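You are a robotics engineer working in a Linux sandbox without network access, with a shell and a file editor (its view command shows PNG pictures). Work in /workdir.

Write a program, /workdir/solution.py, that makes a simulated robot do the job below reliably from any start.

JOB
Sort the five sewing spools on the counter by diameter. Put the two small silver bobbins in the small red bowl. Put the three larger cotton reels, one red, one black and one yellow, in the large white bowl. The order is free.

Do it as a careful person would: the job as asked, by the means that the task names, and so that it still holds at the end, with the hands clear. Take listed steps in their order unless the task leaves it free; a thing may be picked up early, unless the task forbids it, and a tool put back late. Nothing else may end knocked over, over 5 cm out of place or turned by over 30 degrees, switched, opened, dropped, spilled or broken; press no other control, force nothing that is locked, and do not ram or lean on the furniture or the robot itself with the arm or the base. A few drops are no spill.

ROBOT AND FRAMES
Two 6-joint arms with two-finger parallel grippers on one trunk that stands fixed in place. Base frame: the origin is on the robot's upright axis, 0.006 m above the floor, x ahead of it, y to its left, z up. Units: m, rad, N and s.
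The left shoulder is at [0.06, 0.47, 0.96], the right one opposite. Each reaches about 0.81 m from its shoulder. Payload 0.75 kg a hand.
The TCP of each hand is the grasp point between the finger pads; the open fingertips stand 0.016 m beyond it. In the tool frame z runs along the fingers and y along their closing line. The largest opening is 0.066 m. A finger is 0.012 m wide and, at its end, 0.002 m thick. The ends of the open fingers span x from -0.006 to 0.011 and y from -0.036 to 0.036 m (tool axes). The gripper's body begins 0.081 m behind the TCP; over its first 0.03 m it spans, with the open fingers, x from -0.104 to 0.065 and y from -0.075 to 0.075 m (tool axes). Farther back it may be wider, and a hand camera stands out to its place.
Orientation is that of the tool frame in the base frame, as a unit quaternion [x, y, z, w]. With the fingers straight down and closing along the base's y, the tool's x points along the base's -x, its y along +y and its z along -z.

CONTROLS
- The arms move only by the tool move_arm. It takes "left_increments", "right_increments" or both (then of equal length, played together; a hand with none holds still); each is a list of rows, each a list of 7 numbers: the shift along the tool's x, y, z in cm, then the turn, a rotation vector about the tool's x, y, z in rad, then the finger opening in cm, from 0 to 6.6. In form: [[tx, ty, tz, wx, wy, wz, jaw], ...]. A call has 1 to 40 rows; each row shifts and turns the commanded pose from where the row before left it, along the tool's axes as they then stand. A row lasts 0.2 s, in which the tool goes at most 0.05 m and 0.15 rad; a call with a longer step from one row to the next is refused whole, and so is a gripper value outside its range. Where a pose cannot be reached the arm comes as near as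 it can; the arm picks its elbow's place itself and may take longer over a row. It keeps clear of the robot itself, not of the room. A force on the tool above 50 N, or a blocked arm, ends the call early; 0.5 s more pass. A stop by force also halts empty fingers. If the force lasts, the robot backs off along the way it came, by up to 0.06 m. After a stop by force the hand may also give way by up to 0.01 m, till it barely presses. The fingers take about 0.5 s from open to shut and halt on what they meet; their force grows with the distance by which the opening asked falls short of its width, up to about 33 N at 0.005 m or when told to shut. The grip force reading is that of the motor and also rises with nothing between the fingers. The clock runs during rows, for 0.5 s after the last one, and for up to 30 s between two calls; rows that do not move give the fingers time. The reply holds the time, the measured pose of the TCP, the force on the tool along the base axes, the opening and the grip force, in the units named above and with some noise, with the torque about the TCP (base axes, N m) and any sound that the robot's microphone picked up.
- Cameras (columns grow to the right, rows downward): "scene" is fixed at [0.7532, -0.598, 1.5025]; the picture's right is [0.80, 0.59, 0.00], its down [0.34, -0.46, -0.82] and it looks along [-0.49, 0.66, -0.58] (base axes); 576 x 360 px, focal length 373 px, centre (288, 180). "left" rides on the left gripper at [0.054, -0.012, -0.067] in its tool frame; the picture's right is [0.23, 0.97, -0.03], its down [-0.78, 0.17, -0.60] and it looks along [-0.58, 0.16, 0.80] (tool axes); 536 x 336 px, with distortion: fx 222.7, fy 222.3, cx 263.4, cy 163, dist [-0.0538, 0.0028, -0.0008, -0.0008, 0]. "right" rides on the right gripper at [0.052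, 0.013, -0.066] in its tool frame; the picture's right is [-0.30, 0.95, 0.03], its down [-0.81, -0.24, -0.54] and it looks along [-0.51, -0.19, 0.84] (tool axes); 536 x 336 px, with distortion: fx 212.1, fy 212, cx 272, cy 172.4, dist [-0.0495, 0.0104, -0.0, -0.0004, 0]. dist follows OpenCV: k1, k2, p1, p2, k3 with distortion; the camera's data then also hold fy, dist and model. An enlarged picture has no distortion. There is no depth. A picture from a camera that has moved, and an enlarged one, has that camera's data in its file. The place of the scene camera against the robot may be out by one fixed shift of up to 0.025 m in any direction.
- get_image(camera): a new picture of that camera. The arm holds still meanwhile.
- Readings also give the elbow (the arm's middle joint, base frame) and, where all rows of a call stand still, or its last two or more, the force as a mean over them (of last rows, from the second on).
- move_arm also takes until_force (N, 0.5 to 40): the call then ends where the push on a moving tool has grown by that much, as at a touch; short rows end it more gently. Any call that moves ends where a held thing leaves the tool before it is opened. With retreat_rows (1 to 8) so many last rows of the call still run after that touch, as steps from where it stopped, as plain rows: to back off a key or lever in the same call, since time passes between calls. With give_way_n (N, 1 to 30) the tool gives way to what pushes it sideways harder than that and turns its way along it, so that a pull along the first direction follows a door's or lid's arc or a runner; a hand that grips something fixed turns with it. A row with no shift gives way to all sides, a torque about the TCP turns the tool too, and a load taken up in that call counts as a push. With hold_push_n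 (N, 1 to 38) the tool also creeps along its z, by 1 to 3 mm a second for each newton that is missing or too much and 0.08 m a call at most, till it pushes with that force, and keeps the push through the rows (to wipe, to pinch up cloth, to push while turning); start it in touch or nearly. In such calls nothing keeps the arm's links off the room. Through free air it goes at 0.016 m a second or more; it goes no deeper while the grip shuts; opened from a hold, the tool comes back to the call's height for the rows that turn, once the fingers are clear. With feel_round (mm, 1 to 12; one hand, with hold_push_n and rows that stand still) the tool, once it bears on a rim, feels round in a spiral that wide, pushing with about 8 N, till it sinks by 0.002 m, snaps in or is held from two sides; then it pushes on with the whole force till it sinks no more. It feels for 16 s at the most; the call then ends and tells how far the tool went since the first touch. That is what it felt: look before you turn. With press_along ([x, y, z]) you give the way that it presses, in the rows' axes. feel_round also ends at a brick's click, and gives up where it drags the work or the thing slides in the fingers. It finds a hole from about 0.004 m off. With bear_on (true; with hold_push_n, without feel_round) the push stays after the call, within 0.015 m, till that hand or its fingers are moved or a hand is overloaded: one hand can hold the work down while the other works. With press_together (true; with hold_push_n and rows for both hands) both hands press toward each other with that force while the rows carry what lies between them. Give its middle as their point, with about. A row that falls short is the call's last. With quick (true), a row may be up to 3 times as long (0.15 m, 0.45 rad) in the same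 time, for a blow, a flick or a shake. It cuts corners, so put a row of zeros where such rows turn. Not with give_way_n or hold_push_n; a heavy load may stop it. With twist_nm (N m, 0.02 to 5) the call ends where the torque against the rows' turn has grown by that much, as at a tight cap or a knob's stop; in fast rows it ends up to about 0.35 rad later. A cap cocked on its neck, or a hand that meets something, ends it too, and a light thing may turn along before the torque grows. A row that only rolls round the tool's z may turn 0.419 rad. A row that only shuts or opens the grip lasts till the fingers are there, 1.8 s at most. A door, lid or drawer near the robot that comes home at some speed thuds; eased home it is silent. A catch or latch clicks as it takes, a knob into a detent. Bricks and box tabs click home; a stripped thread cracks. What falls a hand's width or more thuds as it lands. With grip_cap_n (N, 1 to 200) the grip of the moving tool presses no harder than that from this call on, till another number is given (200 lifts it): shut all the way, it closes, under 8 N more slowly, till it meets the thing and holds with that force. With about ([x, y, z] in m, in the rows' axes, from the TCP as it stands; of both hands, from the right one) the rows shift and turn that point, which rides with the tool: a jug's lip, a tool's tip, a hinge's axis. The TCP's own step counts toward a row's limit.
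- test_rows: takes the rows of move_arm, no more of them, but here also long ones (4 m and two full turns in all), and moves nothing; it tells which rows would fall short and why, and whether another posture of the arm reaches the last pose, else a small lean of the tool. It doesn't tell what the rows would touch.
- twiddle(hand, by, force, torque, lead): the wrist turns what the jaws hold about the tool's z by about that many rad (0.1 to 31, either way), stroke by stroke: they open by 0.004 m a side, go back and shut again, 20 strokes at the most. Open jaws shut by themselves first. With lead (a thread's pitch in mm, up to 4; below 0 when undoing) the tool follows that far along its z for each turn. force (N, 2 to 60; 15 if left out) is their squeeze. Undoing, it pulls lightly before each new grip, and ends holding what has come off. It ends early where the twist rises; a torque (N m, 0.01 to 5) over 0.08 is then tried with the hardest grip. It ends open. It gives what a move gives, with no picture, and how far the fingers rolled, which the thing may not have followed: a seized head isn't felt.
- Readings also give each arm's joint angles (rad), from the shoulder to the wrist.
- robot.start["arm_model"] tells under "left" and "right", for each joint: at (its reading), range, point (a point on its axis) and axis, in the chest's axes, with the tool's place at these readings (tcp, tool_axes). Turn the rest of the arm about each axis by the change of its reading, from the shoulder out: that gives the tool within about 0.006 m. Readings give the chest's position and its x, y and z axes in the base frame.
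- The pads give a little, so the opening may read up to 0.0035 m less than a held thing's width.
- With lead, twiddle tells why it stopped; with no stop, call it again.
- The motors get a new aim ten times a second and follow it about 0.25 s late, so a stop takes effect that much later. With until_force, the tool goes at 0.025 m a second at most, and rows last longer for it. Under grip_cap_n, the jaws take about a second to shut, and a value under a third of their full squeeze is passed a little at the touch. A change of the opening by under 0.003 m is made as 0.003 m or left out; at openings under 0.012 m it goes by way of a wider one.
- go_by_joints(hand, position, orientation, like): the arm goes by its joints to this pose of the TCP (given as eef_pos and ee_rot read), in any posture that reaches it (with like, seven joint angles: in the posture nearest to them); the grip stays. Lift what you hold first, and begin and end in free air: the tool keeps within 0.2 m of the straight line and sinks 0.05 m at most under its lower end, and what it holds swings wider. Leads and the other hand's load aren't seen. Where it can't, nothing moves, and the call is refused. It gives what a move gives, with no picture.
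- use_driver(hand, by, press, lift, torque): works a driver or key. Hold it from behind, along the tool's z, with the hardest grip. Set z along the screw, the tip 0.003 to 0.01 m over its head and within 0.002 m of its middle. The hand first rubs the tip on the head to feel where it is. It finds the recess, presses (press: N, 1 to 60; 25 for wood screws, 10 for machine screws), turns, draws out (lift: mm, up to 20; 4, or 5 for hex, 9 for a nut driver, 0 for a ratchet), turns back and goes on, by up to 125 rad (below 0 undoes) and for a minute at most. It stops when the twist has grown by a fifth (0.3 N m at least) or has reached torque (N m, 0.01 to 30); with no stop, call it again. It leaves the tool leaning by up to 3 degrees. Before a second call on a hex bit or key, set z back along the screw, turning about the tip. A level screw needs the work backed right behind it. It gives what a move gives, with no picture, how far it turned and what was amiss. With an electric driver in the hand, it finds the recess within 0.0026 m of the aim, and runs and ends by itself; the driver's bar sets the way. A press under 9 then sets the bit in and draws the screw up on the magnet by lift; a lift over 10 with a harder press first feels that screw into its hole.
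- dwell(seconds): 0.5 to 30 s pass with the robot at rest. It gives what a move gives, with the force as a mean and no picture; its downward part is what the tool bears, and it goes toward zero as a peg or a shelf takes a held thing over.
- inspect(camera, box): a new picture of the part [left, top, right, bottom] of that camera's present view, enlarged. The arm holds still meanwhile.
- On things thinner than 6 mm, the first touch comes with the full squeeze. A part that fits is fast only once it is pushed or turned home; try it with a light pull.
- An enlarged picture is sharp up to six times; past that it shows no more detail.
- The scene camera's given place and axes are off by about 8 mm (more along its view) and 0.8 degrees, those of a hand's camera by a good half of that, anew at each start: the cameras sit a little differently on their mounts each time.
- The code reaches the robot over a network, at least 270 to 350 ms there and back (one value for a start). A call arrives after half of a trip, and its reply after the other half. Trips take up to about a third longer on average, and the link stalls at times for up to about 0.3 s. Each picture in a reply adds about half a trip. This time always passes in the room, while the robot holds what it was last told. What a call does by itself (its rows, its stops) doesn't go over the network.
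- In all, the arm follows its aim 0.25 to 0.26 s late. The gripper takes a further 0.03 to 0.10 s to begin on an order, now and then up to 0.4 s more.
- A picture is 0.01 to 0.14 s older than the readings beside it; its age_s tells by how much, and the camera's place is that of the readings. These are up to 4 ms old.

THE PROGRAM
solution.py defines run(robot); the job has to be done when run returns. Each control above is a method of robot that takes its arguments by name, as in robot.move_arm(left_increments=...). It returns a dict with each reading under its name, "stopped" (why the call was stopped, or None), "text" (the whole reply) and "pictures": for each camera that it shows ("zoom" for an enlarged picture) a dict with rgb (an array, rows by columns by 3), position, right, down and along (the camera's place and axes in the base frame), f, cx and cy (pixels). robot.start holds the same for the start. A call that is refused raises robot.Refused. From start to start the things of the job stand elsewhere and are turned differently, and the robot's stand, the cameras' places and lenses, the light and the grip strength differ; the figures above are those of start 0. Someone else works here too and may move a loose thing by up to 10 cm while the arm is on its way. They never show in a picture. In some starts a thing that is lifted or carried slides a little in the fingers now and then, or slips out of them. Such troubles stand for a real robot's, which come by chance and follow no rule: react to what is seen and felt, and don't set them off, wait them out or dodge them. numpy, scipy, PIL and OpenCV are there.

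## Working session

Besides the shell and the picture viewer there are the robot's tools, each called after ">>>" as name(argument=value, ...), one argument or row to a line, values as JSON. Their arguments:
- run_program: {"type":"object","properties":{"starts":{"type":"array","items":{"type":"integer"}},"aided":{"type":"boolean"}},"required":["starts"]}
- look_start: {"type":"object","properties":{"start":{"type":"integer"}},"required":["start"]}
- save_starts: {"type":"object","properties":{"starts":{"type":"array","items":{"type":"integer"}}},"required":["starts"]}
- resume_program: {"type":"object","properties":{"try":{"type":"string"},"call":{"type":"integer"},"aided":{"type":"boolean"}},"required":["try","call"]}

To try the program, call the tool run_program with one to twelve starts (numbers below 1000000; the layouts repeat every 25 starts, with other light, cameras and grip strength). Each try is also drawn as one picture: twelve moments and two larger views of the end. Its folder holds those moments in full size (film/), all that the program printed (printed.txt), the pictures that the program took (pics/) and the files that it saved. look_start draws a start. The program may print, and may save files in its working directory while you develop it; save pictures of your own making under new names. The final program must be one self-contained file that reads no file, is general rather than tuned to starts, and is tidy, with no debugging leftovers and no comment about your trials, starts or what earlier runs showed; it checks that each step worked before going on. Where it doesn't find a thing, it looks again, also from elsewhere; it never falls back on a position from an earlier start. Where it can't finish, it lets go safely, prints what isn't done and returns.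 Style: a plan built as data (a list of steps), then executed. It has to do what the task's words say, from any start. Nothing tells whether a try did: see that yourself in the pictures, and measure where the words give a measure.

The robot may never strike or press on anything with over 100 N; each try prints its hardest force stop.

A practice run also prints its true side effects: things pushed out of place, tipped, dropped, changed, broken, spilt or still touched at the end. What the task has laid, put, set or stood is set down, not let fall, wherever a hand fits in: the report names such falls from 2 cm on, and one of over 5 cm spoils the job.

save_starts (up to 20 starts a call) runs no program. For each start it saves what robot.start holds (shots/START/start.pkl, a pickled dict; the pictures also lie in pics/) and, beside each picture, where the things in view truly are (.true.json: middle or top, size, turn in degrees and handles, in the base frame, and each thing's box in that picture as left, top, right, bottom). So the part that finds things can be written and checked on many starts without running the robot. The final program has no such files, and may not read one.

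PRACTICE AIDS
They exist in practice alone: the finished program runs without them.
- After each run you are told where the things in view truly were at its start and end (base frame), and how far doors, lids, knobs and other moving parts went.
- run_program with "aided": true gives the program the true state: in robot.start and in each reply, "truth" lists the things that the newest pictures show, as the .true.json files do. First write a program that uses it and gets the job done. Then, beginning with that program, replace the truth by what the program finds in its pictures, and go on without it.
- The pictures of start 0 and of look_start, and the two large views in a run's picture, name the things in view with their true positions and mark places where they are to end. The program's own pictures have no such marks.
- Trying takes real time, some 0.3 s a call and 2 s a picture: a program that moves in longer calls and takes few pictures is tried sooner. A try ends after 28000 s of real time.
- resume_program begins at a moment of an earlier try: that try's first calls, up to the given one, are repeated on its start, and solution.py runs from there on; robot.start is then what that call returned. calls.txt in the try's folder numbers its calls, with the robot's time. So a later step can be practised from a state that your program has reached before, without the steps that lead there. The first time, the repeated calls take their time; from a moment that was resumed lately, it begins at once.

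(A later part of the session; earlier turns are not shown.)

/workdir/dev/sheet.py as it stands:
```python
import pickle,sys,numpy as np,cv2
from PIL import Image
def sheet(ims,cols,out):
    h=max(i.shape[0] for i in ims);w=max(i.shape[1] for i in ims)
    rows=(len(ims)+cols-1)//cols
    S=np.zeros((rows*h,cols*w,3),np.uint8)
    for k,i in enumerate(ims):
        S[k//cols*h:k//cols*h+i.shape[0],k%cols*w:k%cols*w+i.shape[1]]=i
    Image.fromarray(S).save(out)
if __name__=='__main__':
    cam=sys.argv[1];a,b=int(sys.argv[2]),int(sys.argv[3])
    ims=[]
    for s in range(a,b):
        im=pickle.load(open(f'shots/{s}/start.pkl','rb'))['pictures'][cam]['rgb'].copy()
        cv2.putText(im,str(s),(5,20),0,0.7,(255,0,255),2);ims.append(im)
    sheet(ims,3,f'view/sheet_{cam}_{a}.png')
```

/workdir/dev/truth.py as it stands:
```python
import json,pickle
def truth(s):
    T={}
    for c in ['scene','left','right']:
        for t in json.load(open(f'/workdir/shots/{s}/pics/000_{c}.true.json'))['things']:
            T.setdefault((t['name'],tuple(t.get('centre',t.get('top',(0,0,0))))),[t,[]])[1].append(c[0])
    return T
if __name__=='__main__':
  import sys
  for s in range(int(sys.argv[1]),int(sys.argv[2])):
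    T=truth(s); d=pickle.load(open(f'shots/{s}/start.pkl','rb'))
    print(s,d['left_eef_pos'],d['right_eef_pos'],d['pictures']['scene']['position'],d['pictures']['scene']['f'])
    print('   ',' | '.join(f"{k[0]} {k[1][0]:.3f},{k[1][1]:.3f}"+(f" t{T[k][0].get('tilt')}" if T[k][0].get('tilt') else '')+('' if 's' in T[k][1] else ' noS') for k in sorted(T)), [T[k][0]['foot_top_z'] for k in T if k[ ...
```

>>> run_program(
  starts=[0],
  aided=true,
)

```text
start 0: the program ran to its end; ended at 7 s after 9 calls; force stops 0; side effects: none; picture: runs/003_start0/film.png
truly, at the start (base frame, m): bobbin middle [0.512, -0.065, 0.91], turned 82.0 degrees; dip bowl middle [0.472, -0.277, 0.925], turned 173.0 degrees; bobbin middle [0.449, 0.059, 0.91], turned -62.0 degrees; cotton reel middle [0.622, 0.008, 0.928], turned 120.0 degrees; cereal bowl middle [0.417, 0.256, 0.934], turned 101.0 degrees; cotton reel middle [0.518, 0.229, 0.928], turned 10.0 degrees; cotton reel middle [0.533, 0.172, 0.928], turned -124.0 degrees; milk jug middle [0.603, 0.256, 0.952], turned 178.0 degrees
truly, at the end (base frame, m): bobbin middle [0.512, -0.065, 0.91], turned 82.0 degrees; dip bowl middle [0.472, -0.277, 0.925], turned 173.0 degrees; bobbin middle [0.449, 0.059, 0.91], turned -62.0 degrees; cotton reel middle [0.622, 0.008, 0.928], turned 120.0 degrees; cereal bowl middle [0.417, 0.256, 0.934], turned 101.0 degrees; cotton reel middle [0.518, 0.229, 0.928], turned 10.0 degrees; cotton reel middle [0.533, 0.172, 0.928], turned -124.0 degrees; milk jug middle [0.603, 0.256, 0.952], turned 178.0 degrees; single origin pod middle [0.633, 0.432, 0.923], turned -145.0 degrees
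eft hand would fall short: row 1, 2, 3, 4, 5 (row 1: joint 5 at its end (1 is at the shoulder); short by 0.047 m and 0.0 rad; no clear posture reaches the last pose from here)', 'left hand would fall short': 'row 1, 2, 3, 4, 5 (row 1: joint 5 at its end (1 is at the shoulder); short by 0.047 m and 0.0 rad; no clear posture reaches the last pose from here)', 'truth': [{'name': 'bobbin', 'centre': [0.512, -0.065, 0.91], 'size': [0.021, 0.021, 0.012], 'yaw': 82.0, 'tilt': 0, 'foot_top_z': [0.904, 0.916]}, {'name': 'dip bowl', 'centre': [0.472, -0.277, 0.925], 'size': [0.084, 0.082, 0.041], 'yaw': 173.0, 'tilt': 0, 'foot_top_z': [0.904, 0.945]}, {'name': 'bobbin', 'centre': [0.449, 0.059, 0.91], 'size': [0.021, 0.021, 0.012], 'yaw': -62.0, 'tilt': 0, 'foot_top_z': [0.904, 0.916]}, {'name': 'cotton reel', 'centre': [0.622, 0.008, 0.928], 'size': [0.03, 0.03, 0.048], 'yaw': 120.0, 'tilt': 0, 'foot_top_z': [0.904, 0.952]}, {'name': 'cereal bowl', 'centre': [0.417, 0.256, 0.934], 'size': [0.144, 0.14, 0.059], 'yaw': 101.0, 'tilt': 0, 'foot_top_z': [0.904, 0.964]}, {'name': 'cotton reel', 'centre': [0.518, 0.229, 0.928], 'size': [0.03, 0.03, 0.048], 'yaw': 10.0, 'tilt': 0, 'foot_top_z': [0.904, 0.952]}, {'name': 'cotton reel', 'centre': [0.533, 0.172, 0.928], 'size': [0.03, 0.03, 0.048], 'yaw': -124.0, 'tilt': 0, 'foot_top_z': [0.904, 0.952]}, {'name': 'milk jug', 'centre': [0.603, 0.256, 0.952], 'size': [0.116, 0.074, 0.095], 'yaw': 178.0, 'tilt': 0, 'foot_top_z': [0.904, 1.0], 'handles': [[0.553, 0.258, 0.957]]}, {'name': 'single origin pod', 'centre': [0.633, 0.432, 0.923], 'size': [0.039, 0.039, 0.028], 'yaw': -145.0, 'tilt': 0, 'foot_top_z': [0.909, 0.937]}], 'pictures': {}}
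clock: 6.5
left_eef_pos: [0.36, 0.178, 1.1504]
left_ee_rot: [0.0, 1.0, 0.004, -0.004]
left_contact_force: [-16.4, 15.3, -16.9]
left_mean force: [-16.27, 14.62, -17.07]
left_wrist_torque: [-0.29, -0.21, 0.01]
left_width: 0.0659
left_finger_force: 0.0
left_joint angles: [0.771, 0.305, 0.0, 0.846, 0.0, 2.002, 0.771]
left_elbow: [0.1648, 0.3679, 1.2281]
right_eef_pos: [0.2814, -0.0742, 1.1484]
right_ee_rot: [0.0, 1.0, -0.008, -0.004]
right_contact_force: [-4.0, -8.3, -6.7]
right_mean force: [-4.25, -7.68, -7.08]
right_wrist_torque: [0.35, -0.21, 0.0]
right_width: 0.0659
right_finger_force: 0.1
right_joint angles: [1.061, 0.525, 0.0, 0.487, 0.0, 2.145, 1.061]
right_elbow: [0.1591, -0.2939, 1.19]
chest position: [-0.0, 0.0, 0.9601]
chest axes: [[1.0, 0.0, 0.0], [0.0, 1.0, 0.0], [0.0, 0.0, 1.0]]
```

```bash
cd /workdir; ls -R runs/003_start0; cut -c1-700 runs/003_start0/printed.txt | head -70; cat runs/003_start0/calls.txt | cut -c1-200; python3 dev/truth.py 20 30
```

```text
runs/003_start0:
calls.txt
film
film.png
log.pkl
pics
printed.txt
solution.py

runs/003_start0/film:
00_0s.png
01_0s.png
02_0s.png
03_6s.png
04_6s.png
05_6s.png
06_6s.png
07_6s.png
08_6s.png
09_7s.png
10_7s.png
11_7s.png

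runs/003_start0/pics:
000_left.json
000_left.png
000_right.json
000_right.png
000_scene.json
000_scene.png
001_zoom.json
001_zoom.png
002_zoom.json
002_zoom.png
003_zoom.json
003_zoom.png
004_zoom.json
004_zoom.png
005_zoom.json
005_zoom.png
007_left.json
007_left.png
['Refused', '_answer', '_n', 'start']
dict_keys(['stopped', 'text', 'clock', 'left_eef_pos', 'left_ee_rot', 'left_contact_force', 'left_wrist_torque', 'left_width', 'left_finger_force', 'left_joint angles', 'left_elbow', 'right_eef_pos', 'right_ee_rot', 'right_contact_force', 'right_wrist_torque', 'right_width', 'right_finger_force', 'right_joint angles', 'right_elbow', 'chest position', 'chest axes', 'truth', 'pictures', 'arm_model'])
[{'name': 'bobbin', 'centre': [0.512, -0.065, 0.91], 'size': [0.021, 0.021, 0.012], 'yaw': 82.0, 'tilt': 0, 'foot_top_z': [0.904, 0.916]}, {'name': 'dip bowl', 'centre': [0.472, -0.277, 0.925], 'size': [0.084, 0.082, 0.041], 'yaw': 173.0, 'tilt': 0, 'foot_top_z': [0.904, 0.945]}, {'name': 'bobbin', 'centre': [0.449, 0.059, 0.91], 'size': [0.021, 0.021, 0.012], 'yaw': -62.0, 'tilt': 0, 'foot_top_z': [0.904, 0.916]}, {'name': 'cotton reel', 'centre': [0.622, 0.008, 0.928], 'size': [0.03, 0.03, 0.048], 'yaw': 120.0, 'tilt': 0, 'foot_top_z': [0.904, 0.952]}, {'name': 'cereal bowl', 'centre': [0.417, 0.256, 0.934], 'size': [0.144, 0.14, 0.059], 'yaw': 101.0, 'tilt': 0, 'foot_top_z': [0.904, 0.964
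dict_keys(['stopped', 'text', '3.00 times; it has an f, cx and cy of its own', 'truth', 'pictures']) 3.00 times; it has an f, cx and cy of its own
{'zoom': {'position': array([ 0.7532, -0.598 ,  1.5025]), 'right': array([0.8046, 0.5938, 0.    ]), 'down': array([ 0.3414, -0.4627, -0.8181]), 'along': array([-0.4858,  0.6583, -0.5751]), 'f': 1118.0, 'cx': -36.0, 'cy': 120.0, 'age_s': 0.103, 'rgb': (360, 576, 3)}}
dict_keys(['stopped', 'text', '6.00 times; it has an f, cx and cy of its own', 'truth', 'pictures']) 6.00 times; it has an f, cx and cy of its own
{'zoom': {'position': array([ 0.7532, -0.598 ,  1.5025]), 'right': array([0.8046, 0.5938, 0.    ]), 'down': array([ 0.3414, -0.4627, -0.8181]), 'along': array([-0.4858,  0.6583, -0.5751]), 'f': 2236.1, 'cx': -192.0, 'cy': -90.0, 'age_s': 0.121, 'rgb': (360, 576, 3)}}
dict_keys(['stopped', 'text', '3.27 times; it has an f, cx and cy of its own', 'truth', 'pictures']) 3.27 times; it has an f, cx and cy of its own
{'zoom': {'position': array([ 0.7532, -0.598 ,  1.5025]), 'right': array([0.8046, 0.5938, 0.    ]), 'down': array([ 0.3414, -0.4627, -0.8181]), 'along': array([-0.4858,  0.6583, -0.5751]), 'f': 1219.7, 'cx': 281.5, 'cy': 490.9, 'age_s': 0.117, 'rgb': (360, 576, 3)}}
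dict_keys(['stopped', 'text', '2.71 times; it has an f, cx and cy of its own', 'truth', 'pictures']) 2.71 times; it has an f, cx and cy of its own
{'zoom': {'position': array([0.2084, 0.1143, 1.2152]), 'right': array([-0.2316,  0.972 ,  0.0413]), 'down': array([0.7844, 0.1614, 0.5988]), 'along': array([ 0.5753,  0.1711, -0.7998]), 'f': 604.2, 'cx': 333.1, 'cy': 173.9, 'age_s': 0.099, 'rgb': (332, 536, 3)}}
dict_keys(['stopped', 'text', '2.57 times; it has an f, cx and cy of its own', 'truth', 'pictures']) 2.57 times; it has an f, cx and cy of its own
{'zoom': {'position': array([ 0.7532, -0.598 ,  1.5025]), 'right': array([0.8046, 0.5938, 0.    ]), 'down': array([ 0.3414, -0.4627, -0.8181]), 'along': array([-0.4858,  0.6583, -0.5751]), 'f': 958.3, 'cx': 282.9, 'cy': -51.4, 'age_s': 0.114, 'rgb': (360, 576, 3)}}
dict_keys(['stopped', 'text', 'clock', 'left_eef_pos', 'left_ee_rot', 'left_contact_force', 'left_wrist_torque', 'left_width', 'left_finger_force', 'left_joint angles', 'left_elbow', 'right_eef_pos', 'right_ee_rot', 'right_contact_force', 'right_wrist_torque', 'right_width', 'right_finger_force', 'right_joint angles', 'right_elbow', "left joints allow a turn about the tool's z of", 'chest position', 'chest axes', 'truth', 'pictures']) clock: 3.9
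left_eef_pos: [0.3594, 0.1779, 1.1507]
left_ee_rot: [0.0, 1.0, 0.004, -0.004]
left_contact_force: [-16.2, 14.4, -16.3]
left_wrist_torque: [-0.29, -0.16, -0.01]
left_width: 0.0659
left_finger_force: 0.1
left_joint angles: [0.773, 0.304, 0.0, 0.85, 0.0, 2.0, 0.773]
left_elbow: [0.165, 0.3678, 1.229]
right_eef_pos: [0.2814, -0.0742, 1.1484]
right_ee_rot: [0.0, 1.0, -0.008, -0.004]
right_contact_force: [-4.0, -7.2, -6.3]
right_wrist_torque: [0.32, -0.19, -0.01]
right_width: 0.0659
right_finger_force: 0.0
right_joint angles: [1.061, 0.525, 0.0, 0.487, 0.0, 2.145, 1.061]
right_elbow: [0.1591, -0.2939, 1.19]
left joints allow a turn about the tool's z of: [3.665, -2.269]
chest position: [-0.0, 0.0, 0.9601]
chest axes: [[1.0, 0.0, 0.0], [0.0, 1.0, 0.0], [0.0, 0.0, 1.0]] dict_keys([])
dict_keys(['stopped', 'text', 'taken', 'truth', 'pictures']) taken
{'stopped': None, 'text': 'left hand would fall short: row 1, 2, 3, 4, 5 (row 1: joint 5 at its end (1 is at the shoulder); short by 0.047 m and 0.0 rad; no clear posture reaches the last pose from here)', 'left hand would fall short': 'row 1, 2, 3, 4, 5 (row 1: joint 5 at its end (1 is at the shoulder); short by 0.047 m and 0.0 rad; no clear posture reaches the last pose from here)', 'truth': [{'name': 'bobbin', 'centre': [0.512, -0.065, 0.91], 'size': [0.021, 0.021, 0.012], 'yaw': 82.0, 'tilt': 0, 'foot_top_z': [0.904, 0.916]}, {'name': 'dip bowl', 'centre': [0.472, -0.277, 0.925], 'size': [0.084, 0.082, 0.041], 'yaw': 173.0, 'tilt': 0, 'foot_top_z': [0.904, 0.945]}, {'name': 'bobbin', 'ce
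clock: 6.5
left_eef_pos: [0.36, 0.178, 1.1504]
left_ee_rot: [0.0, 1.0, 0.004, -0.004]
left_contact_force: [-16.4, 15.3, -16.9]
left_mean force: [-16.27, 14.62, -17.07]
left_wrist_torque: [-0.29, -0.21, 0.01]
left_width: 0.0659
left_finger_force: 0.0
left_joint angles: [0.771, 0.305, 0.0, 0.846, 0.0, 2.002, 0.771]
left_elbow: [0.1648, 0.3679, 1.2281]
right_eef_pos: [0.2814, -0.0742, 1.1484]
right_ee_rot: [0.0, 1.0, -0.008, -0.004]
right_contact_force: [-4.0, -8.3, -6.7]
right_mean force: [-4.25, -7.68, -7.08]
right_wrist_torque: [0.35, -0.21, 0.0]
right_width: 0.0659
right_finger_force: 0.1
right_joint angles: [1.061, 0.525, 0.0, 0.487, 0.0, 2.145, 1.061]
right_elbow: [0.1591, -0.2939, 1.19]
chest position: [-0.0, 0.0, 0.9601]
chest axes: [[1.0, 0.0, 0.0], [0.0, 1.0, 0.0], [0.0, 0.0, 1.0]]
1 0.2 s inspect
2 0.6 s inspect
3 1.0 s inspect
4 1.5 s inspect
5 1.9 s inspect
6 3.9 s move_arm
7 4.2 s get_image
8 4.7 s test_rows
9 6.5 s dwell
20 [0.3055, 0.179, 1.1476] [0.3003, -0.4705, 1.1578] [ 0.4607 -0.5707  1.7881] 488.3
    batter jug 0.580,-0.524 | bobbin 0.390,0.033 | bobbin 0.439,0.107 | cereal bowl 0.378,0.289 | cotton reel 0.435,0.042 | cotton reel 0.539,0.070 | cotton reel 0.595,0.200 | dip bowl 0.453,-0.093 | egg 0.541,-0.364 | egg 0.588,-0.340 | egg tray 0.529,-0.340 | milk jug 0.644,0.326 | orange half 0.671,0.056 [[0.902, 0.943]]
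21 [0.2618, 0.3263, 1.167] [0.3001, -0.4699, 1.1577] [-0.4516  0.2967  1.5487] 494.5
    batter jug 0.670,-0.404 | bobbin 0.279,0.171 | bobbin 0.297,0.123 | cereal bowl 0.334,0.384 | cotton reel 0.404,0.262 | cotton reel 0.435,0.105 | cotton reel 0.455,0.213 | decaf pod 0.504,0.617 | dip bowl 0.360,-0.059 | egg 0.603,-0.208 t2 | fruit board 0.571,0.159 | milk jug 0.565,0.347 | orange half 0.558,0.121 | orange half 0.585,0.197 | single origin pod 0.506,0.571 | single origin pod 0.552,0.573 [[0.92, 0.961]]
22 [0.2657, 0.1177, 1.1486] [0.2626, -0.1241, 1.1475] [ 0.5069 -0.6414  1.5888] 333.5
    bobbin 0.460,-0.191 | bobbin 0.569,0.105 | cereal bowl 0.450,0.352 | cotton reel 0.338,0.040 | cotton reel 0.552,-0.049 | cotton reel 0.572,-0.009 | dip bowl 0.410,-0.303 | egg 0.526,-0.382 t2 | egg 0.566,-0.345 | milk jug 0.616,0.208 | small water jug 0.597,-0.251 [[0.903, 0.944]]
23 [0.3001, 0.4699, 1.1586] [0.2937, -0.1976, 1.1548] [ 0.6291 -0.4193  1.7949] 361.2
    bobbin 0.464,-0.091 | bobbin 0.486,-0.173 | cereal bowl 0.478,0.135 | cotton reel 0.478,-0.039 | cotton reel 0.551,-0.054 | cotton reel 0.559,-0.188 | dip bowl 0.491,-0.279 | fridge door 0.451,0.848 | intense pod 0.648,0.323 | mild pod 0.614,0.354 | mild pod 0.646,0.388 | orange half 0.669,-0.199 [[0.909, 0.95]]
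24 [0.3055, 0.1809, 1.1615] [0.3002, -0.4701, 1.1573] [ 0.5326 -0.7404  1.6225] 411.0
    bobbin 0.428,0.188 | bobbin 0.459,-0.049 | cereal bowl 0.518,0.377 | cotton reel 0.464,0.069 | cotton reel 0.559,-0.037 | cotton reel 0.611,0.041 | dip bowl 0.551,-0.207 | egg 0.654,-0.296 t2 | egg 0.662,-0.349 t3 | egg 0.669,-0.402 t2 | orange half 0.687,0.134 [[0.915, 0.956]]
25 [0.3095, 0.1742, 1.1495] [0.3001, -0.4705, 1.1569] [0.56   0.4732 1.7385] 367.3
    bobbin 0.449,0.059 | bobbin 0.512,-0.065 | cereal bowl 0.417,0.256 | cotton reel 0.518,0.229 | cotton reel 0.533,0.172 | cotton reel 0.622,0.008 | dip bowl 0.472,-0.277 | milk jug 0.603,0.256 [[0.904, 0.945]]
26 [0.2679, 0.1129, 1.1603] [0.2792, -0.0802, 1.1617] [ 0.5732 -0.5353  1.6621] 338.8
    bobbin 0.424,0.052 | bobbin 0.551,-0.069 | cereal bowl 0.415,0.289 | cotton reel 0.502,0.016 | cotton reel 0.550,-0.026 | cotton reel 0.573,0.118 | dip bowl 0.521,-0.240 | milk jug 0.627,0.223 [[0.915, 0.956]]
27 [0.2704, 0.1058, 1.1601] [0.2783, -0.0854, 1.1595] [0.6137 0.5312 1.6527] 411.3
    bobbin 0.467,0.096 | bobbin 0.472,-0.137 | cereal bowl 0.398,0.271 | cotton reel 0.339,-0.038 | cotton reel 0.446,-0.033 | cotton reel 0.530,0.033 | dip bowl 0.347,-0.136 | egg 0.615,-0.280 t2 | fruit board 0.618,-0.038 | milk jug 0.592,0.278 | orange half 0.586,-0.063 | orange half 0.650,-0.014 | small water jug 0.636,-0.192 [[0.915, 0.956]]
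28 [0.2819, 0.0727, 1.1498] [0.2601, -0.1288, 1.1501] [ 0.5326 -0.544   1.7537] 320.0
    bobbin 0.430,-0.150 | bobbin 0.559,0.071 | cereal bowl 0.497,0.299 | cotton reel 0.422,-0.001 | cotton reel 0.514,-0.156 | cotton reel 0.630,0.108 | dip bowl 0.481,-0.338 | orange half 0.641,-0.135 [[0.905, 0.946]]
29 [0.3006, 0.4703, 1.1639] [0.2777, -0.2205, 1.1661] [ 0.4308 -0.7633  1.6082] 372.2
    bobbin 0.443,-0.234 | bobbin 0.458,-0.120 | cereal bowl 0.548,0.035 | cotton reel 0.533,-0.117 | cotton reel 0.603,-0.219 | cotton reel 0.680,-0.158 | dip bowl 0.485,-0.401 [[0.92, 0.961]]
```

```bash
cd /workdir; cat > dev/mont.py <<'E'
import sys,numpy as np,cv2,os
from PIL import Image
sys.path.insert(0,'/workdir/dev')
from sheet import sheet
out,cols=sys.argv[1],int(sys.argv[2])
sc=float(os.environ.get('SC',1))
ims=[]
for f in sys.argv[3:]:
    im=np.array(Image.open(f).convert('RGB'))
    if sc!=1: im=cv2.resize(im,None,fx=sc,fy=sc,interpolation=cv2.INTER_AREA)
    cv2.putText(im,os.path.basename(f)[:-4],(3,14),0,0.5,(255,0,255),1);ims.append(im)
sheet(ims,cols,out)
E
python3 dev/mont.py view/a.png 3 runs/003_start0/pics/00[1-5]_zoom.png shots/21/pics/000_scene.png
```

```text
(no output)
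```

View /workdir/view/a.png

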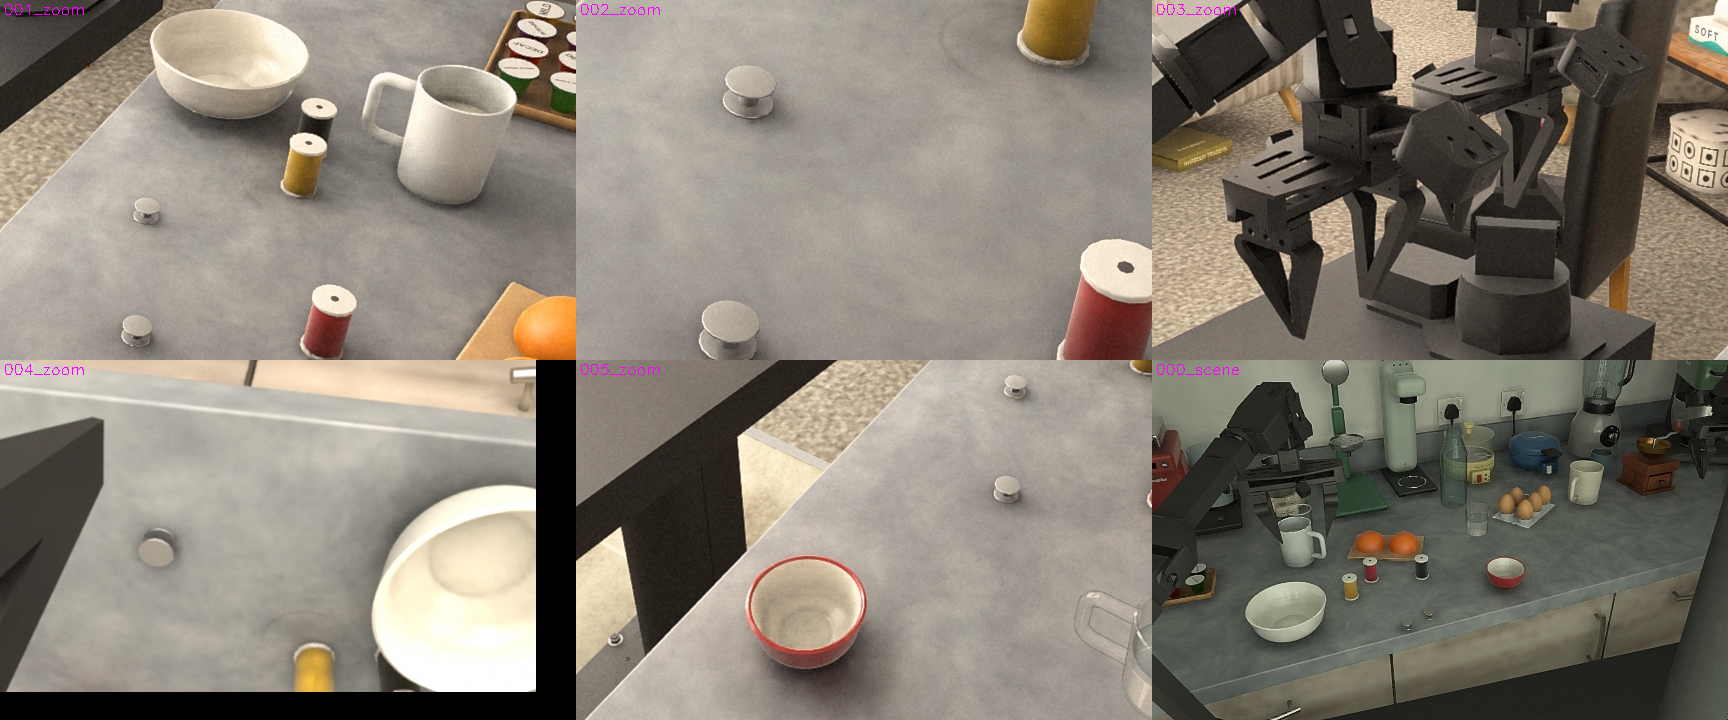

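```bash
cd /workdir; cat > dev/lib0.py <<'E'
import numpy as np, pickle
from scipy.spatial.transform import Rotation as Rot, Slerp
SH={'left':np.array([0.06,0.47,0.96]),'right':np.array([0.06,-0.47,0.96])}
def toolR(az,tilt,roll=0):
    return (Rot.from_euler('z',az)*Rot.from_euler('y',-tilt)*Rot.from_quat([0,1,0,0])*Rot.from_euler('z',roll))
def azim(h,p): return np.arctan2(p[1]-SH[h][1],p[0]-SH[h][0])
class Arm:
    def __init__(s,robot,h,log):
        s.robot,s.h,s.log=robot,h,log; s.read(robot.start); s.cp,s.cR=s.p.copy(),s.R; s.jaw=6.6
    def read(s,r):
        s.p=np.array(r[s.h+'_eef_pos']); s.R=Rot.from_quat(r[s.h+'_ee_rot']); s.r=r
    def move(s,p,R=None,jaw=None,step=0.03,tag='',still=1,**kw):
        R=s.cR if R is None else R; p=np.array(p,float)
        if jaw is not None: s.jaw=jaw
        n=max(1,int(np.ceil(max(np.linalg.norm(p-s.cp)/step,(s.cR.inv()*R).magnitude()/0.12))))
        sl=Slerp([0,1],Rot.concatenate([s.cR,R])); rows=[]; a,A=s.cp,s.cR
        for i in range(1,n+1):
            b=s.cp+(p-s.cp)*i/n; B=sl(i/n)
            rows.append([*(A.inv().apply(b-a)*100),*(A.inv()*B).as_rotvec(),s.jaw]); a,A=b,B
        rows+=[[0]*6+[s.jaw]]*still
        r=s.robot.move_arm(**{s.h+'_increments':[[float(x) for x in q] for q in rows]},**kw)
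        s.read(r); s.cp,s.cR=p,R
        print(tag,s.h,'t',r['clock'],'cmd',p.round(3),'err mm',((s.p-p)*1000).round(1),'deg',np.degrees((s.R*R.inv()).as_rotvec()).round(1),'F',r[s.h+'_contact_force'],'w',r[s.h+'_width'],r[s.h+'_finger_force'],r['stopped'], [ (k,v) for k,v in r.items() if not k.startswith(('left_','right_','chest','text','truth','pictures','clock','stopped')) and 'allow' not in k])
        return r
    def pic(s,tag,box=None):
        r=s.robot.get_image(camera=s.h) if box is None else s.robot.inspect(camera=s.h,box=box)
        s.log.append(dict(tag=tag,hand=s.h,pic=list(r['pictures'].values())[0],p=s.p,R=s.R.as_matrix(),w=s.r[s.h+'_width'],q=s.r[s.h+'_joint angles'],truth=r.get('truth')))
        return s.log[-1]
def need_tilt(h,p,L=0.585):
    for t in np.radians(np.arange(0,80,2.5)):
        w=p-toolR(azim(h,p),t).apply([0,0,0.2])
        if np.linalg.norm(w-SH[h])<L: return t
    return t
E
cat > solution.py <<'E'
import sys; sys.path.insert(0,'/workdir/dev')
from lib0 import *
def run(robot):
    log=[]; T=robot.start['truth']
    arms={h:Arm(robot,h,log) for h in SH}
    for h,a in arms.items():
        p=np.array([0.30,SH[h][1]*0.85,1.16]); a.move(p,toolR(azim(h,p),0),tag='park')
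    a=arms['left']
    for i in range(3): a.move(a.cp,tag='zero')
    for i in range(5): a.move(a.cp+[0.002,0,0],tag='x2')
    for i in range(5): a.move(a.cp+[0,0,0.002],tag='z2')
    for i in range(5): a.move(a.cp+[0,0,-0.002],tag='z-2')
    for i in range(5): a.move(a.cp+[0,-0.002,0],tag='y-2')
    for t in T:
        if t['name'] not in('bobbin','cotton reel','dip bowl','cereal bowl'): continue
        c=np.array(t['centre']); h='left' if c[1]>0 else 'right'; a=arms[h]
        c[2]=t['foot_top_z'][1]
        tilt=need_tilt(h,c+[0,0,0.02]); R=toolR(azim(h,c),tilt); z=R.apply([0,0,1])
        print(t['name'],c,np.degrees(tilt))
        for d in (0.14,0.08,0.035):
            if 'bowl' in t['name'] and d<0.05: continue
            Rd=toolR(azim(h,c),need_tilt(h,c-d*z)) if d>0.1 else R
            a.move(c-d*z,Rd,tag=f'd{d}',still=2,jaw=6.6 if d>0.05 else 5); a.pic(f"{t['name']} {d}")
        a.move(c-0.14*z,toolR(azim(h,c),need_tilt(h,c-0.14*z)))
        p=np.array([0.30,SH[h][1]*0.85,1.16]); a.move(p,toolR(azim(h,p),0),tag='park')
    pickle.dump((robot.start,log),open('log.pkl','wb'))
E
```

```text
(no output)
```

>>> run_program(
  starts=[0],
  aided=true,
)

```text
start 0: the program ran to its end; ended at 123 s after 77 calls; force stops 0; side effects: none; picture: runs/004_start0/film.png
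truly, at the start (base frame, m): bobbin middle [0.512, -0.065, 0.91], turned 82.0 degrees; dip bowl middle [0.472, -0.277, 0.925], turned 173.0 degrees; bobbin middle [0.449, 0.059, 0.91], turned -62.0 degrees; cotton reel middle [0.622, 0.008, 0.928], turned 120.0 degrees; cereal bowl middle [0.417, 0.256, 0.934], turned 101.0 degrees; cotton reel middle [0.518, 0.229, 0.928], turned 10.0 degrees; cotton reel middle [0.533, 0.172, 0.928], turned -124.0 degrees; milk jug middle [0.603, 0.256, 0.952], turned 178.0 degrees
truly, at the end (base frame, m): bobbin middle [0.512, -0.065, 0.91], turned 82.0 degrees; dip bowl middle [0.472, -0.277, 0.925], turned 173.0 degrees; bobbin middle [0.449, 0.059, 0.91], turned -62.0 degrees; cotton reel middle [0.654, 0.048, 0.928], turned 120.0 degrees; cereal bowl middle [0.417, 0.256, 0.934], turned 101.0 degrees; cotton reel middle [0.518, 0.229, 0.928], turned 10.0 degrees; cotton reel middle [0.533, 0.172, 0.928], turned -124.0 degrees; milk jug middle [0.603, 0.256, 0.952], turned 178.0 degrees; single origin pod middle [0.633, 0.432, 0.923], turned -145.0 degrees; decaf pod middle [0.629, 0.478, 0.923], turned 175.0 degrees; intense pod middle [0.625, 0.524, 0.923], turned 135.0 degrees; mild pod middle [0.622, 0.57, 0.923], turned 95.0 degrees; pod tray middle [0.65, 0.503, 0.91], turned -85.0 degrees; single origin pod middle [0.679, 0.436, 0.923], turned 15.0 degrees; decaf pod middle [0.675, 0.482, 0.923], turned -25.0 degrees
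79 1.037] err mm [ 0.2  4.4 -0.5] deg [0.  0.6 0.3] F [-20.4, 17.4, -7.9] w 0.0659 0.0 None []
d0.08 left t 78.9 cmd [0.573 0.048 1.001] err mm [  1.7   0.1 -18.2] deg [1.  1.8 0.1] F [20.0, -15.5, 1.2] w 0.0659 0.0 None []
d0.035 left t 81.0 cmd [0.601 0.026 0.973] err mm [-0.8  2.5 -0.7] deg [-0.   0.3 -0. ] F [-20.6, 17.5, -3.4] w 0.05 0.0 None []
 left t 83.2 cmd [0.536 0.079 1.037] err mm [  2.5  -1.4 -24.6] deg [ 1.1  2.  -0.1] F [-3.3, 1.7, -10.5] w 0.05 0.1 None []
park left t 87.1 cmd [0.3   0.399 1.16 ] err mm [ 2.6  0.6 -0.7] deg [-0.7  0.6 -0.2] F [10.7, -3.8, 9.0] w 0.05 0.1 None []
cereal bowl [0.417 0.256 0.964] 0.0
d0.14 left t 89.7 cmd [0.417 0.256 1.104] err mm [-1.9  2.4  0.6] deg [-0.5  0.4  0.5] F [-15.1, 10.2, -11.9] w 0.0659 0.0 None []
d0.08 left t 91.9 cmd [0.417 0.256 1.044] err mm [ 1.7  0.5 -4.8] deg [-0.1  0.9  0.2] F [12.8, -7.5, 6.4] w 0.0659 0.0 None []
 left t 94.0 cmd [0.417 0.256 1.104] err mm [-0.4  1.8  0.1] deg [-0.6  0.2  0.1] F [-16.2, 9.7, -11.7] w 0.0659 0.0 None []
park left t 96.3 cmd [0.3   0.399 1.16 ] err mm [3.8 0.8 0.3] deg [-0.6  0.4 -0.1] F [10.7, -4.2, 8.9] w 0.0659 0.1 None []
cotton reel [0.518 0.229 0.952] 0.0
d0.14 left t 99.6 cmd [0.518 0.229 1.092] err mm [-1.7  2.3  1.1] deg [-0.4  0.4  0.3] F [-24.5, 13.8, -15.1] w 0.0659 0.2 None []
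d0.08 left t 101.9 cmd [0.518 0.229 1.032] err mm [0.6 1.1 1.6] deg [-0.5  0.2  0.1] F [-26.0, 13.9, -12.1] w 0.0659 0.0 None []
d0.035 left t 103.9 cmd [0.518 0.229 0.987] err mm [ 1.9 -0.7 -9.5] deg [-0.   1.3  0.1] F [22.2, -11.5, 5.8] w 0.05 0.1 None []
 left t 106.2 cmd [0.518 0.229 1.092] err mm [  3.6  -2.6 -19.8] deg [ 0.6  2.4 -0.1] F [4.2, -1.8, -5.5] w 0.05 0.1 None []
park left t 109.2 cmd [0.3   0.399 1.16 ] err mm [ 4.   0.8 -2.5] deg [-0.5  0.3 -0.1] F [11.3, -5.5, 8.6] w 0.05 0.0 None []
cotton reel [0.533 0.172 0.952] 5.0
d0.14 left t 112.6 cmd [0.523 0.179 1.091] err mm [-3.4  0.6  1.1] deg [-0.3  0.4  0.2] F [-22.8, 15.0, -14.1] w 0.0659 0.1 None []
d0.08 left t 115.0 cmd [0.527 0.176 1.032] err mm [-1.5 -0.9  2. ] deg [-0.4  0.3  0.1] F [-26.9, 15.6, -12.5] w 0.0659 0.1 None []
d0.035 left t 117.0 cmd [0.53  0.174 0.987] err mm [ -0.9  -0.8 -16.1] deg [0.5 1.9 0.1] F [29.7, -18.0, 6.8] w 0.05 0.1 None []
 left t 119.3 cmd [0.523 0.179 1.091] err mm [  1.7  -1.4 -19. ] deg [1.  2.5 0.1] F [-1.8, 0.2, -8.8] w 0.05 0.0 None []
park left t 122.5 cmd [0.3   0.399 1.16 ] err mm [ 4.6  0.4 -1.6] deg [-0.9  0.5 -0.2] F [11.1, -4.6, 8.7] w 0.05 0.0 None []
```

```bash
cd /workdir; sed -e 's/None \[\]//' -e 's/ w 0.0[0-9]* [0-9.]*//' runs/004_start0/printed.txt | head -46; SC=0.8 python3 dev/mont.py view/a.png 4 $(ls runs/004_start0/pics/0*.png | grep -v 000_ | head -16)
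```

```text
park left t 2.9 cmd [0.3   0.399 1.16 ] err mm [ 3.7 -0.6 -2.6] deg [-0.5  0.5 -0.2] F [10.6, -4.9, 10.6] 
park right t 6.1 cmd [ 0.3   -0.399  1.16 ] err mm [ 1.1 -0.3 -0.5] deg [ 0.9  0.2 -0. ] F [10.9, 4.5, 8.6] 
zero left t 7.3 cmd [0.3   0.399 1.16 ] err mm [ 3.5 -0.5 -2.7] deg [-0.5  0.5 -0.2] F [10.1, -3.9, 9.4] 
zero left t 8.6 cmd [0.3   0.399 1.16 ] err mm [ 3.5 -0.5 -2.7] deg [-0.5  0.5 -0.2] F [11.3, -4.3, 10.3] 
zero left t 9.8 cmd [0.3   0.399 1.16 ] err mm [ 3.5 -0.5 -2.7] deg [-0.5  0.5 -0.2] F [10.5, -4.6, 10.1] 
x2 left t 11.0 cmd [0.302 0.399 1.16 ] err mm [ 1.8  0.5 -2.5] deg [-0.5  0.5 -0.2] F [2.6, -2.0, -0.3] 
x2 left t 12.2 cmd [0.304 0.399 1.16 ] err mm [-0.1  1.  -2.5] deg [-0.5  0.5 -0.2] F [-4.7, 0.4, -8.5] 
x2 left t 13.4 cmd [0.306 0.399 1.16 ] err mm [-2.1  1.  -2.5] deg [-0.5  0.5 -0.2] F [-4.1, 0.6, -5.2] 
x2 left t 14.7 cmd [0.308 0.399 1.16 ] err mm [-2.9  1.8 -1.4] deg [-0.5  0.3 -0.1] F [-10.2, 1.9, -10.3] 
x2 left t 15.9 cmd [0.31  0.399 1.16 ] err mm [-2.9  2.5 -1.2] deg [-0.5  0.3 -0.1] F [-10.4, 1.3, -9.9] 
z2 left t 17.1 cmd [0.31  0.399 1.162] err mm [-2.1  2.4 -1.2] deg [-0.6 -0.1 -0.1] F [-9.9, 2.1, -12.7] 
z2 left t 18.3 cmd [0.31  0.399 1.164] err mm [-1.8  2.4 -0.9] deg [-0.6 -0.1 -0.1] F [-9.3, 2.2, -12.0] 
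z2 left t 19.5 cmd [0.31  0.399 1.166] err mm [-2.2  2.5 -0.1] deg [-0.6 -0.1 -0.1] F [-9.5, 3.7, -12.0] 
z2 left t 20.7 cmd [0.31  0.399 1.168] err mm [-2.2  2.7  0. ] deg [-0.6 -0.1 -0.1] F [-11.1, 2.5, -12.9] 
z2 left t 21.9 cmd [0.31  0.399 1.17 ] err mm [-2.   2.6 -0.6] deg [-0.6 -0.  -0.1] F [-10.3, 1.5, -13.4] 
z-2 left t 23.1 cmd [0.31  0.399 1.168] err mm [-2.   2.6  1.4] deg [-0.6 -0.  -0.1] F [-3.6, 0.3, -1.5] 
z-2 left t 24.3 cmd [0.31  0.399 1.166] err mm [-0.8  2.3  2.9] deg [-0.7 -0.4 -0.1] F [3.5, -0.7, 9.0] 
z-2 left t 25.6 cmd [0.31  0.399 1.164] err mm [-0.5  2.4  3.1] deg [-0.7 -0.2 -0.1] F [3.9, -1.0, 10.1] 
z-2 left t 26.8 cmd [0.31  0.399 1.162] err mm [0.1 2.2 1.8] deg [-0.6 -0.  -0.1] F [5.9, -1.5, 8.4] 
z-2 left t 28.0 cmd [0.31  0.399 1.16 ] err mm [0.4 1.9 1.6] deg [-0.6 -0.  -0.1] F [5.6, -2.8, 10.5] 
y-2 left t 29.2 cmd [0.31  0.397 1.16 ] err mm [0.2 2.6 1.6] deg [-0.6 -0.  -0.1] F [6.6, -0.5, 10.0] 
y-2 left t 30.4 cmd [0.31  0.395 1.16 ] err mm [0.1 3.1 1.3] deg [-0.6 -0.  -0.1] F [3.1, -0.2, 6.0] 
y-2 left t 31.8 cmd [0.31  0.393 1.16 ] err mm [-0.3  3.7  1.4] deg [-0.6 -0.  -0.1] F [2.8, 0.7, 6.9] 
y-2 left t 33.0 cmd [0.31  0.391 1.16 ] err mm [-1.   3.1  1.2] deg [-0.6 -0.  -0.1] F [-0.4, 1.3, 3.4] 
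y-2 left t 34.2 cmd [0.31  0.389 1.16 ] err mm [-1.5  3.   1.2] deg [-0.6 -0.  -0.1] F [-1.5, 1.2, 2.1] 
bobbin [ 0.512 -0.065  0.916] 14.999999999999998
d0.14 right t 38.0 cmd [ 0.485 -0.089  1.051] err mm [ 0.1 -3.1  3.2] deg [ 0.5  0.4 -0.4] F [-20.4, -19.6, -11.8] 
d0.08 right t 40.7 cmd [ 0.497 -0.079  0.993] err mm [ 0.3 -3.1  7.3] deg [ 0.9 -0.2 -0.2] F [-6.3, -7.9, 0.4] 
d0.035 right t 42.8 cmd [ 0.505 -0.071  0.95 ] err mm [ 0.9 -1.   7.1] deg [ 1.  -0.4 -0.2] F [4.8, 3.9, 7.4] 
 right t 45.1 cmd [ 0.485 -0.089  1.051] err mm [  1.4   0.4 -19.5] deg [-1.2  2.  -0.1] F [-4.0, -2.1, -10.4] 
park right t 48.7 cmd [ 0.3   -0.399  1.16 ] err mm [ 2.6 -1.6 -0.6] deg [0.9 0.2 0.2] F [12.2, 4.9, 8.7] 
dip bowl [ 0.472 -0.277  0.945] 0.0
d0.14 right t 51.5 cmd [ 0.472 -0.277  1.085] err mm [-2.1 -2.7  1.9] deg [ 0.8  0.1 -0.3] F [-20.6, -9.2, -12.7] 
d0.08 right t 53.9 cmd [ 0.472 -0.277  1.025] err mm [ 1.  -1.4 -5.2] deg [ 0.5  1.  -0.3] F [15.0, 7.4, 6.2] 
 right t 55.9 cmd [ 0.472 -0.277  1.085] err mm [-2.1 -2.8 -0.2] deg [ 0.8  0.2 -0. ] F [-19.3, -8.3, -12.4] 
park right t 58.5 cmd [ 0.3   -0.399  1.16 ] err mm [ 2.9  1.9 -2.5] deg [0.8 0.3 0.1] F [11.5, 4.4, 8.6] 
bobbin [0.449 0.059 0.916] 2.5
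d0.14 left t 62.4 cmd [0.445 0.063 1.056] err mm [-0.   1.9 -0.1] deg [0.1 0.2 0.4] F [-20.0, 22.2, -12.4] 
d0.08 left t 64.4 cmd [0.447 0.062 0.996] err mm [0.6 0.7 1.7] deg [-0.1  0.2  0. ] F [-19.3, 21.1, -8.7] 
d0.035 left t 66.5 cmd [0.448 0.06  0.951] err mm [  0.3   1.2 -19.5] deg [1.4 1.5 0.1] F [24.5, -25.6, 4.6] 
 left t 68.8 cmd [0.445 0.063 1.056] err mm [  1.3  -1.  -17.9] deg [1.2 1.5 0.1] F [17.6, -17.7, 5.8] 
park left t 72.5 cmd [0.3   0.399 1.16 ] err mm [ 3.2 -0.7 -1.7] deg [-0.5  0.4 -0.1] F [11.7, -5.1, 9.2] 
cotton reel [0.622 0.008 0.952] 52.50000000000001
d0.14 left t 76.5 cmd [0.536 0.079 1.037] err mm [ 0.2  4.4 -0.5] deg [0.  0.6 0.3] F [-20.4, 17.4, -7.9] 
d0.08 left t 78.9 cmd [0.573 0.048 1.001] err mm [  1.7   0.1 -18.2] deg [1.  1.8 0.1] F [20.0, -15.5, 1.2] 
d0.035 left t 81.0 cmd [0.601 0.026 0.973] err mm [-0.8  2.5 -0.7] deg [-0.   0.3 -0. ] F [-20.6, 17.5, -3.4] 
```

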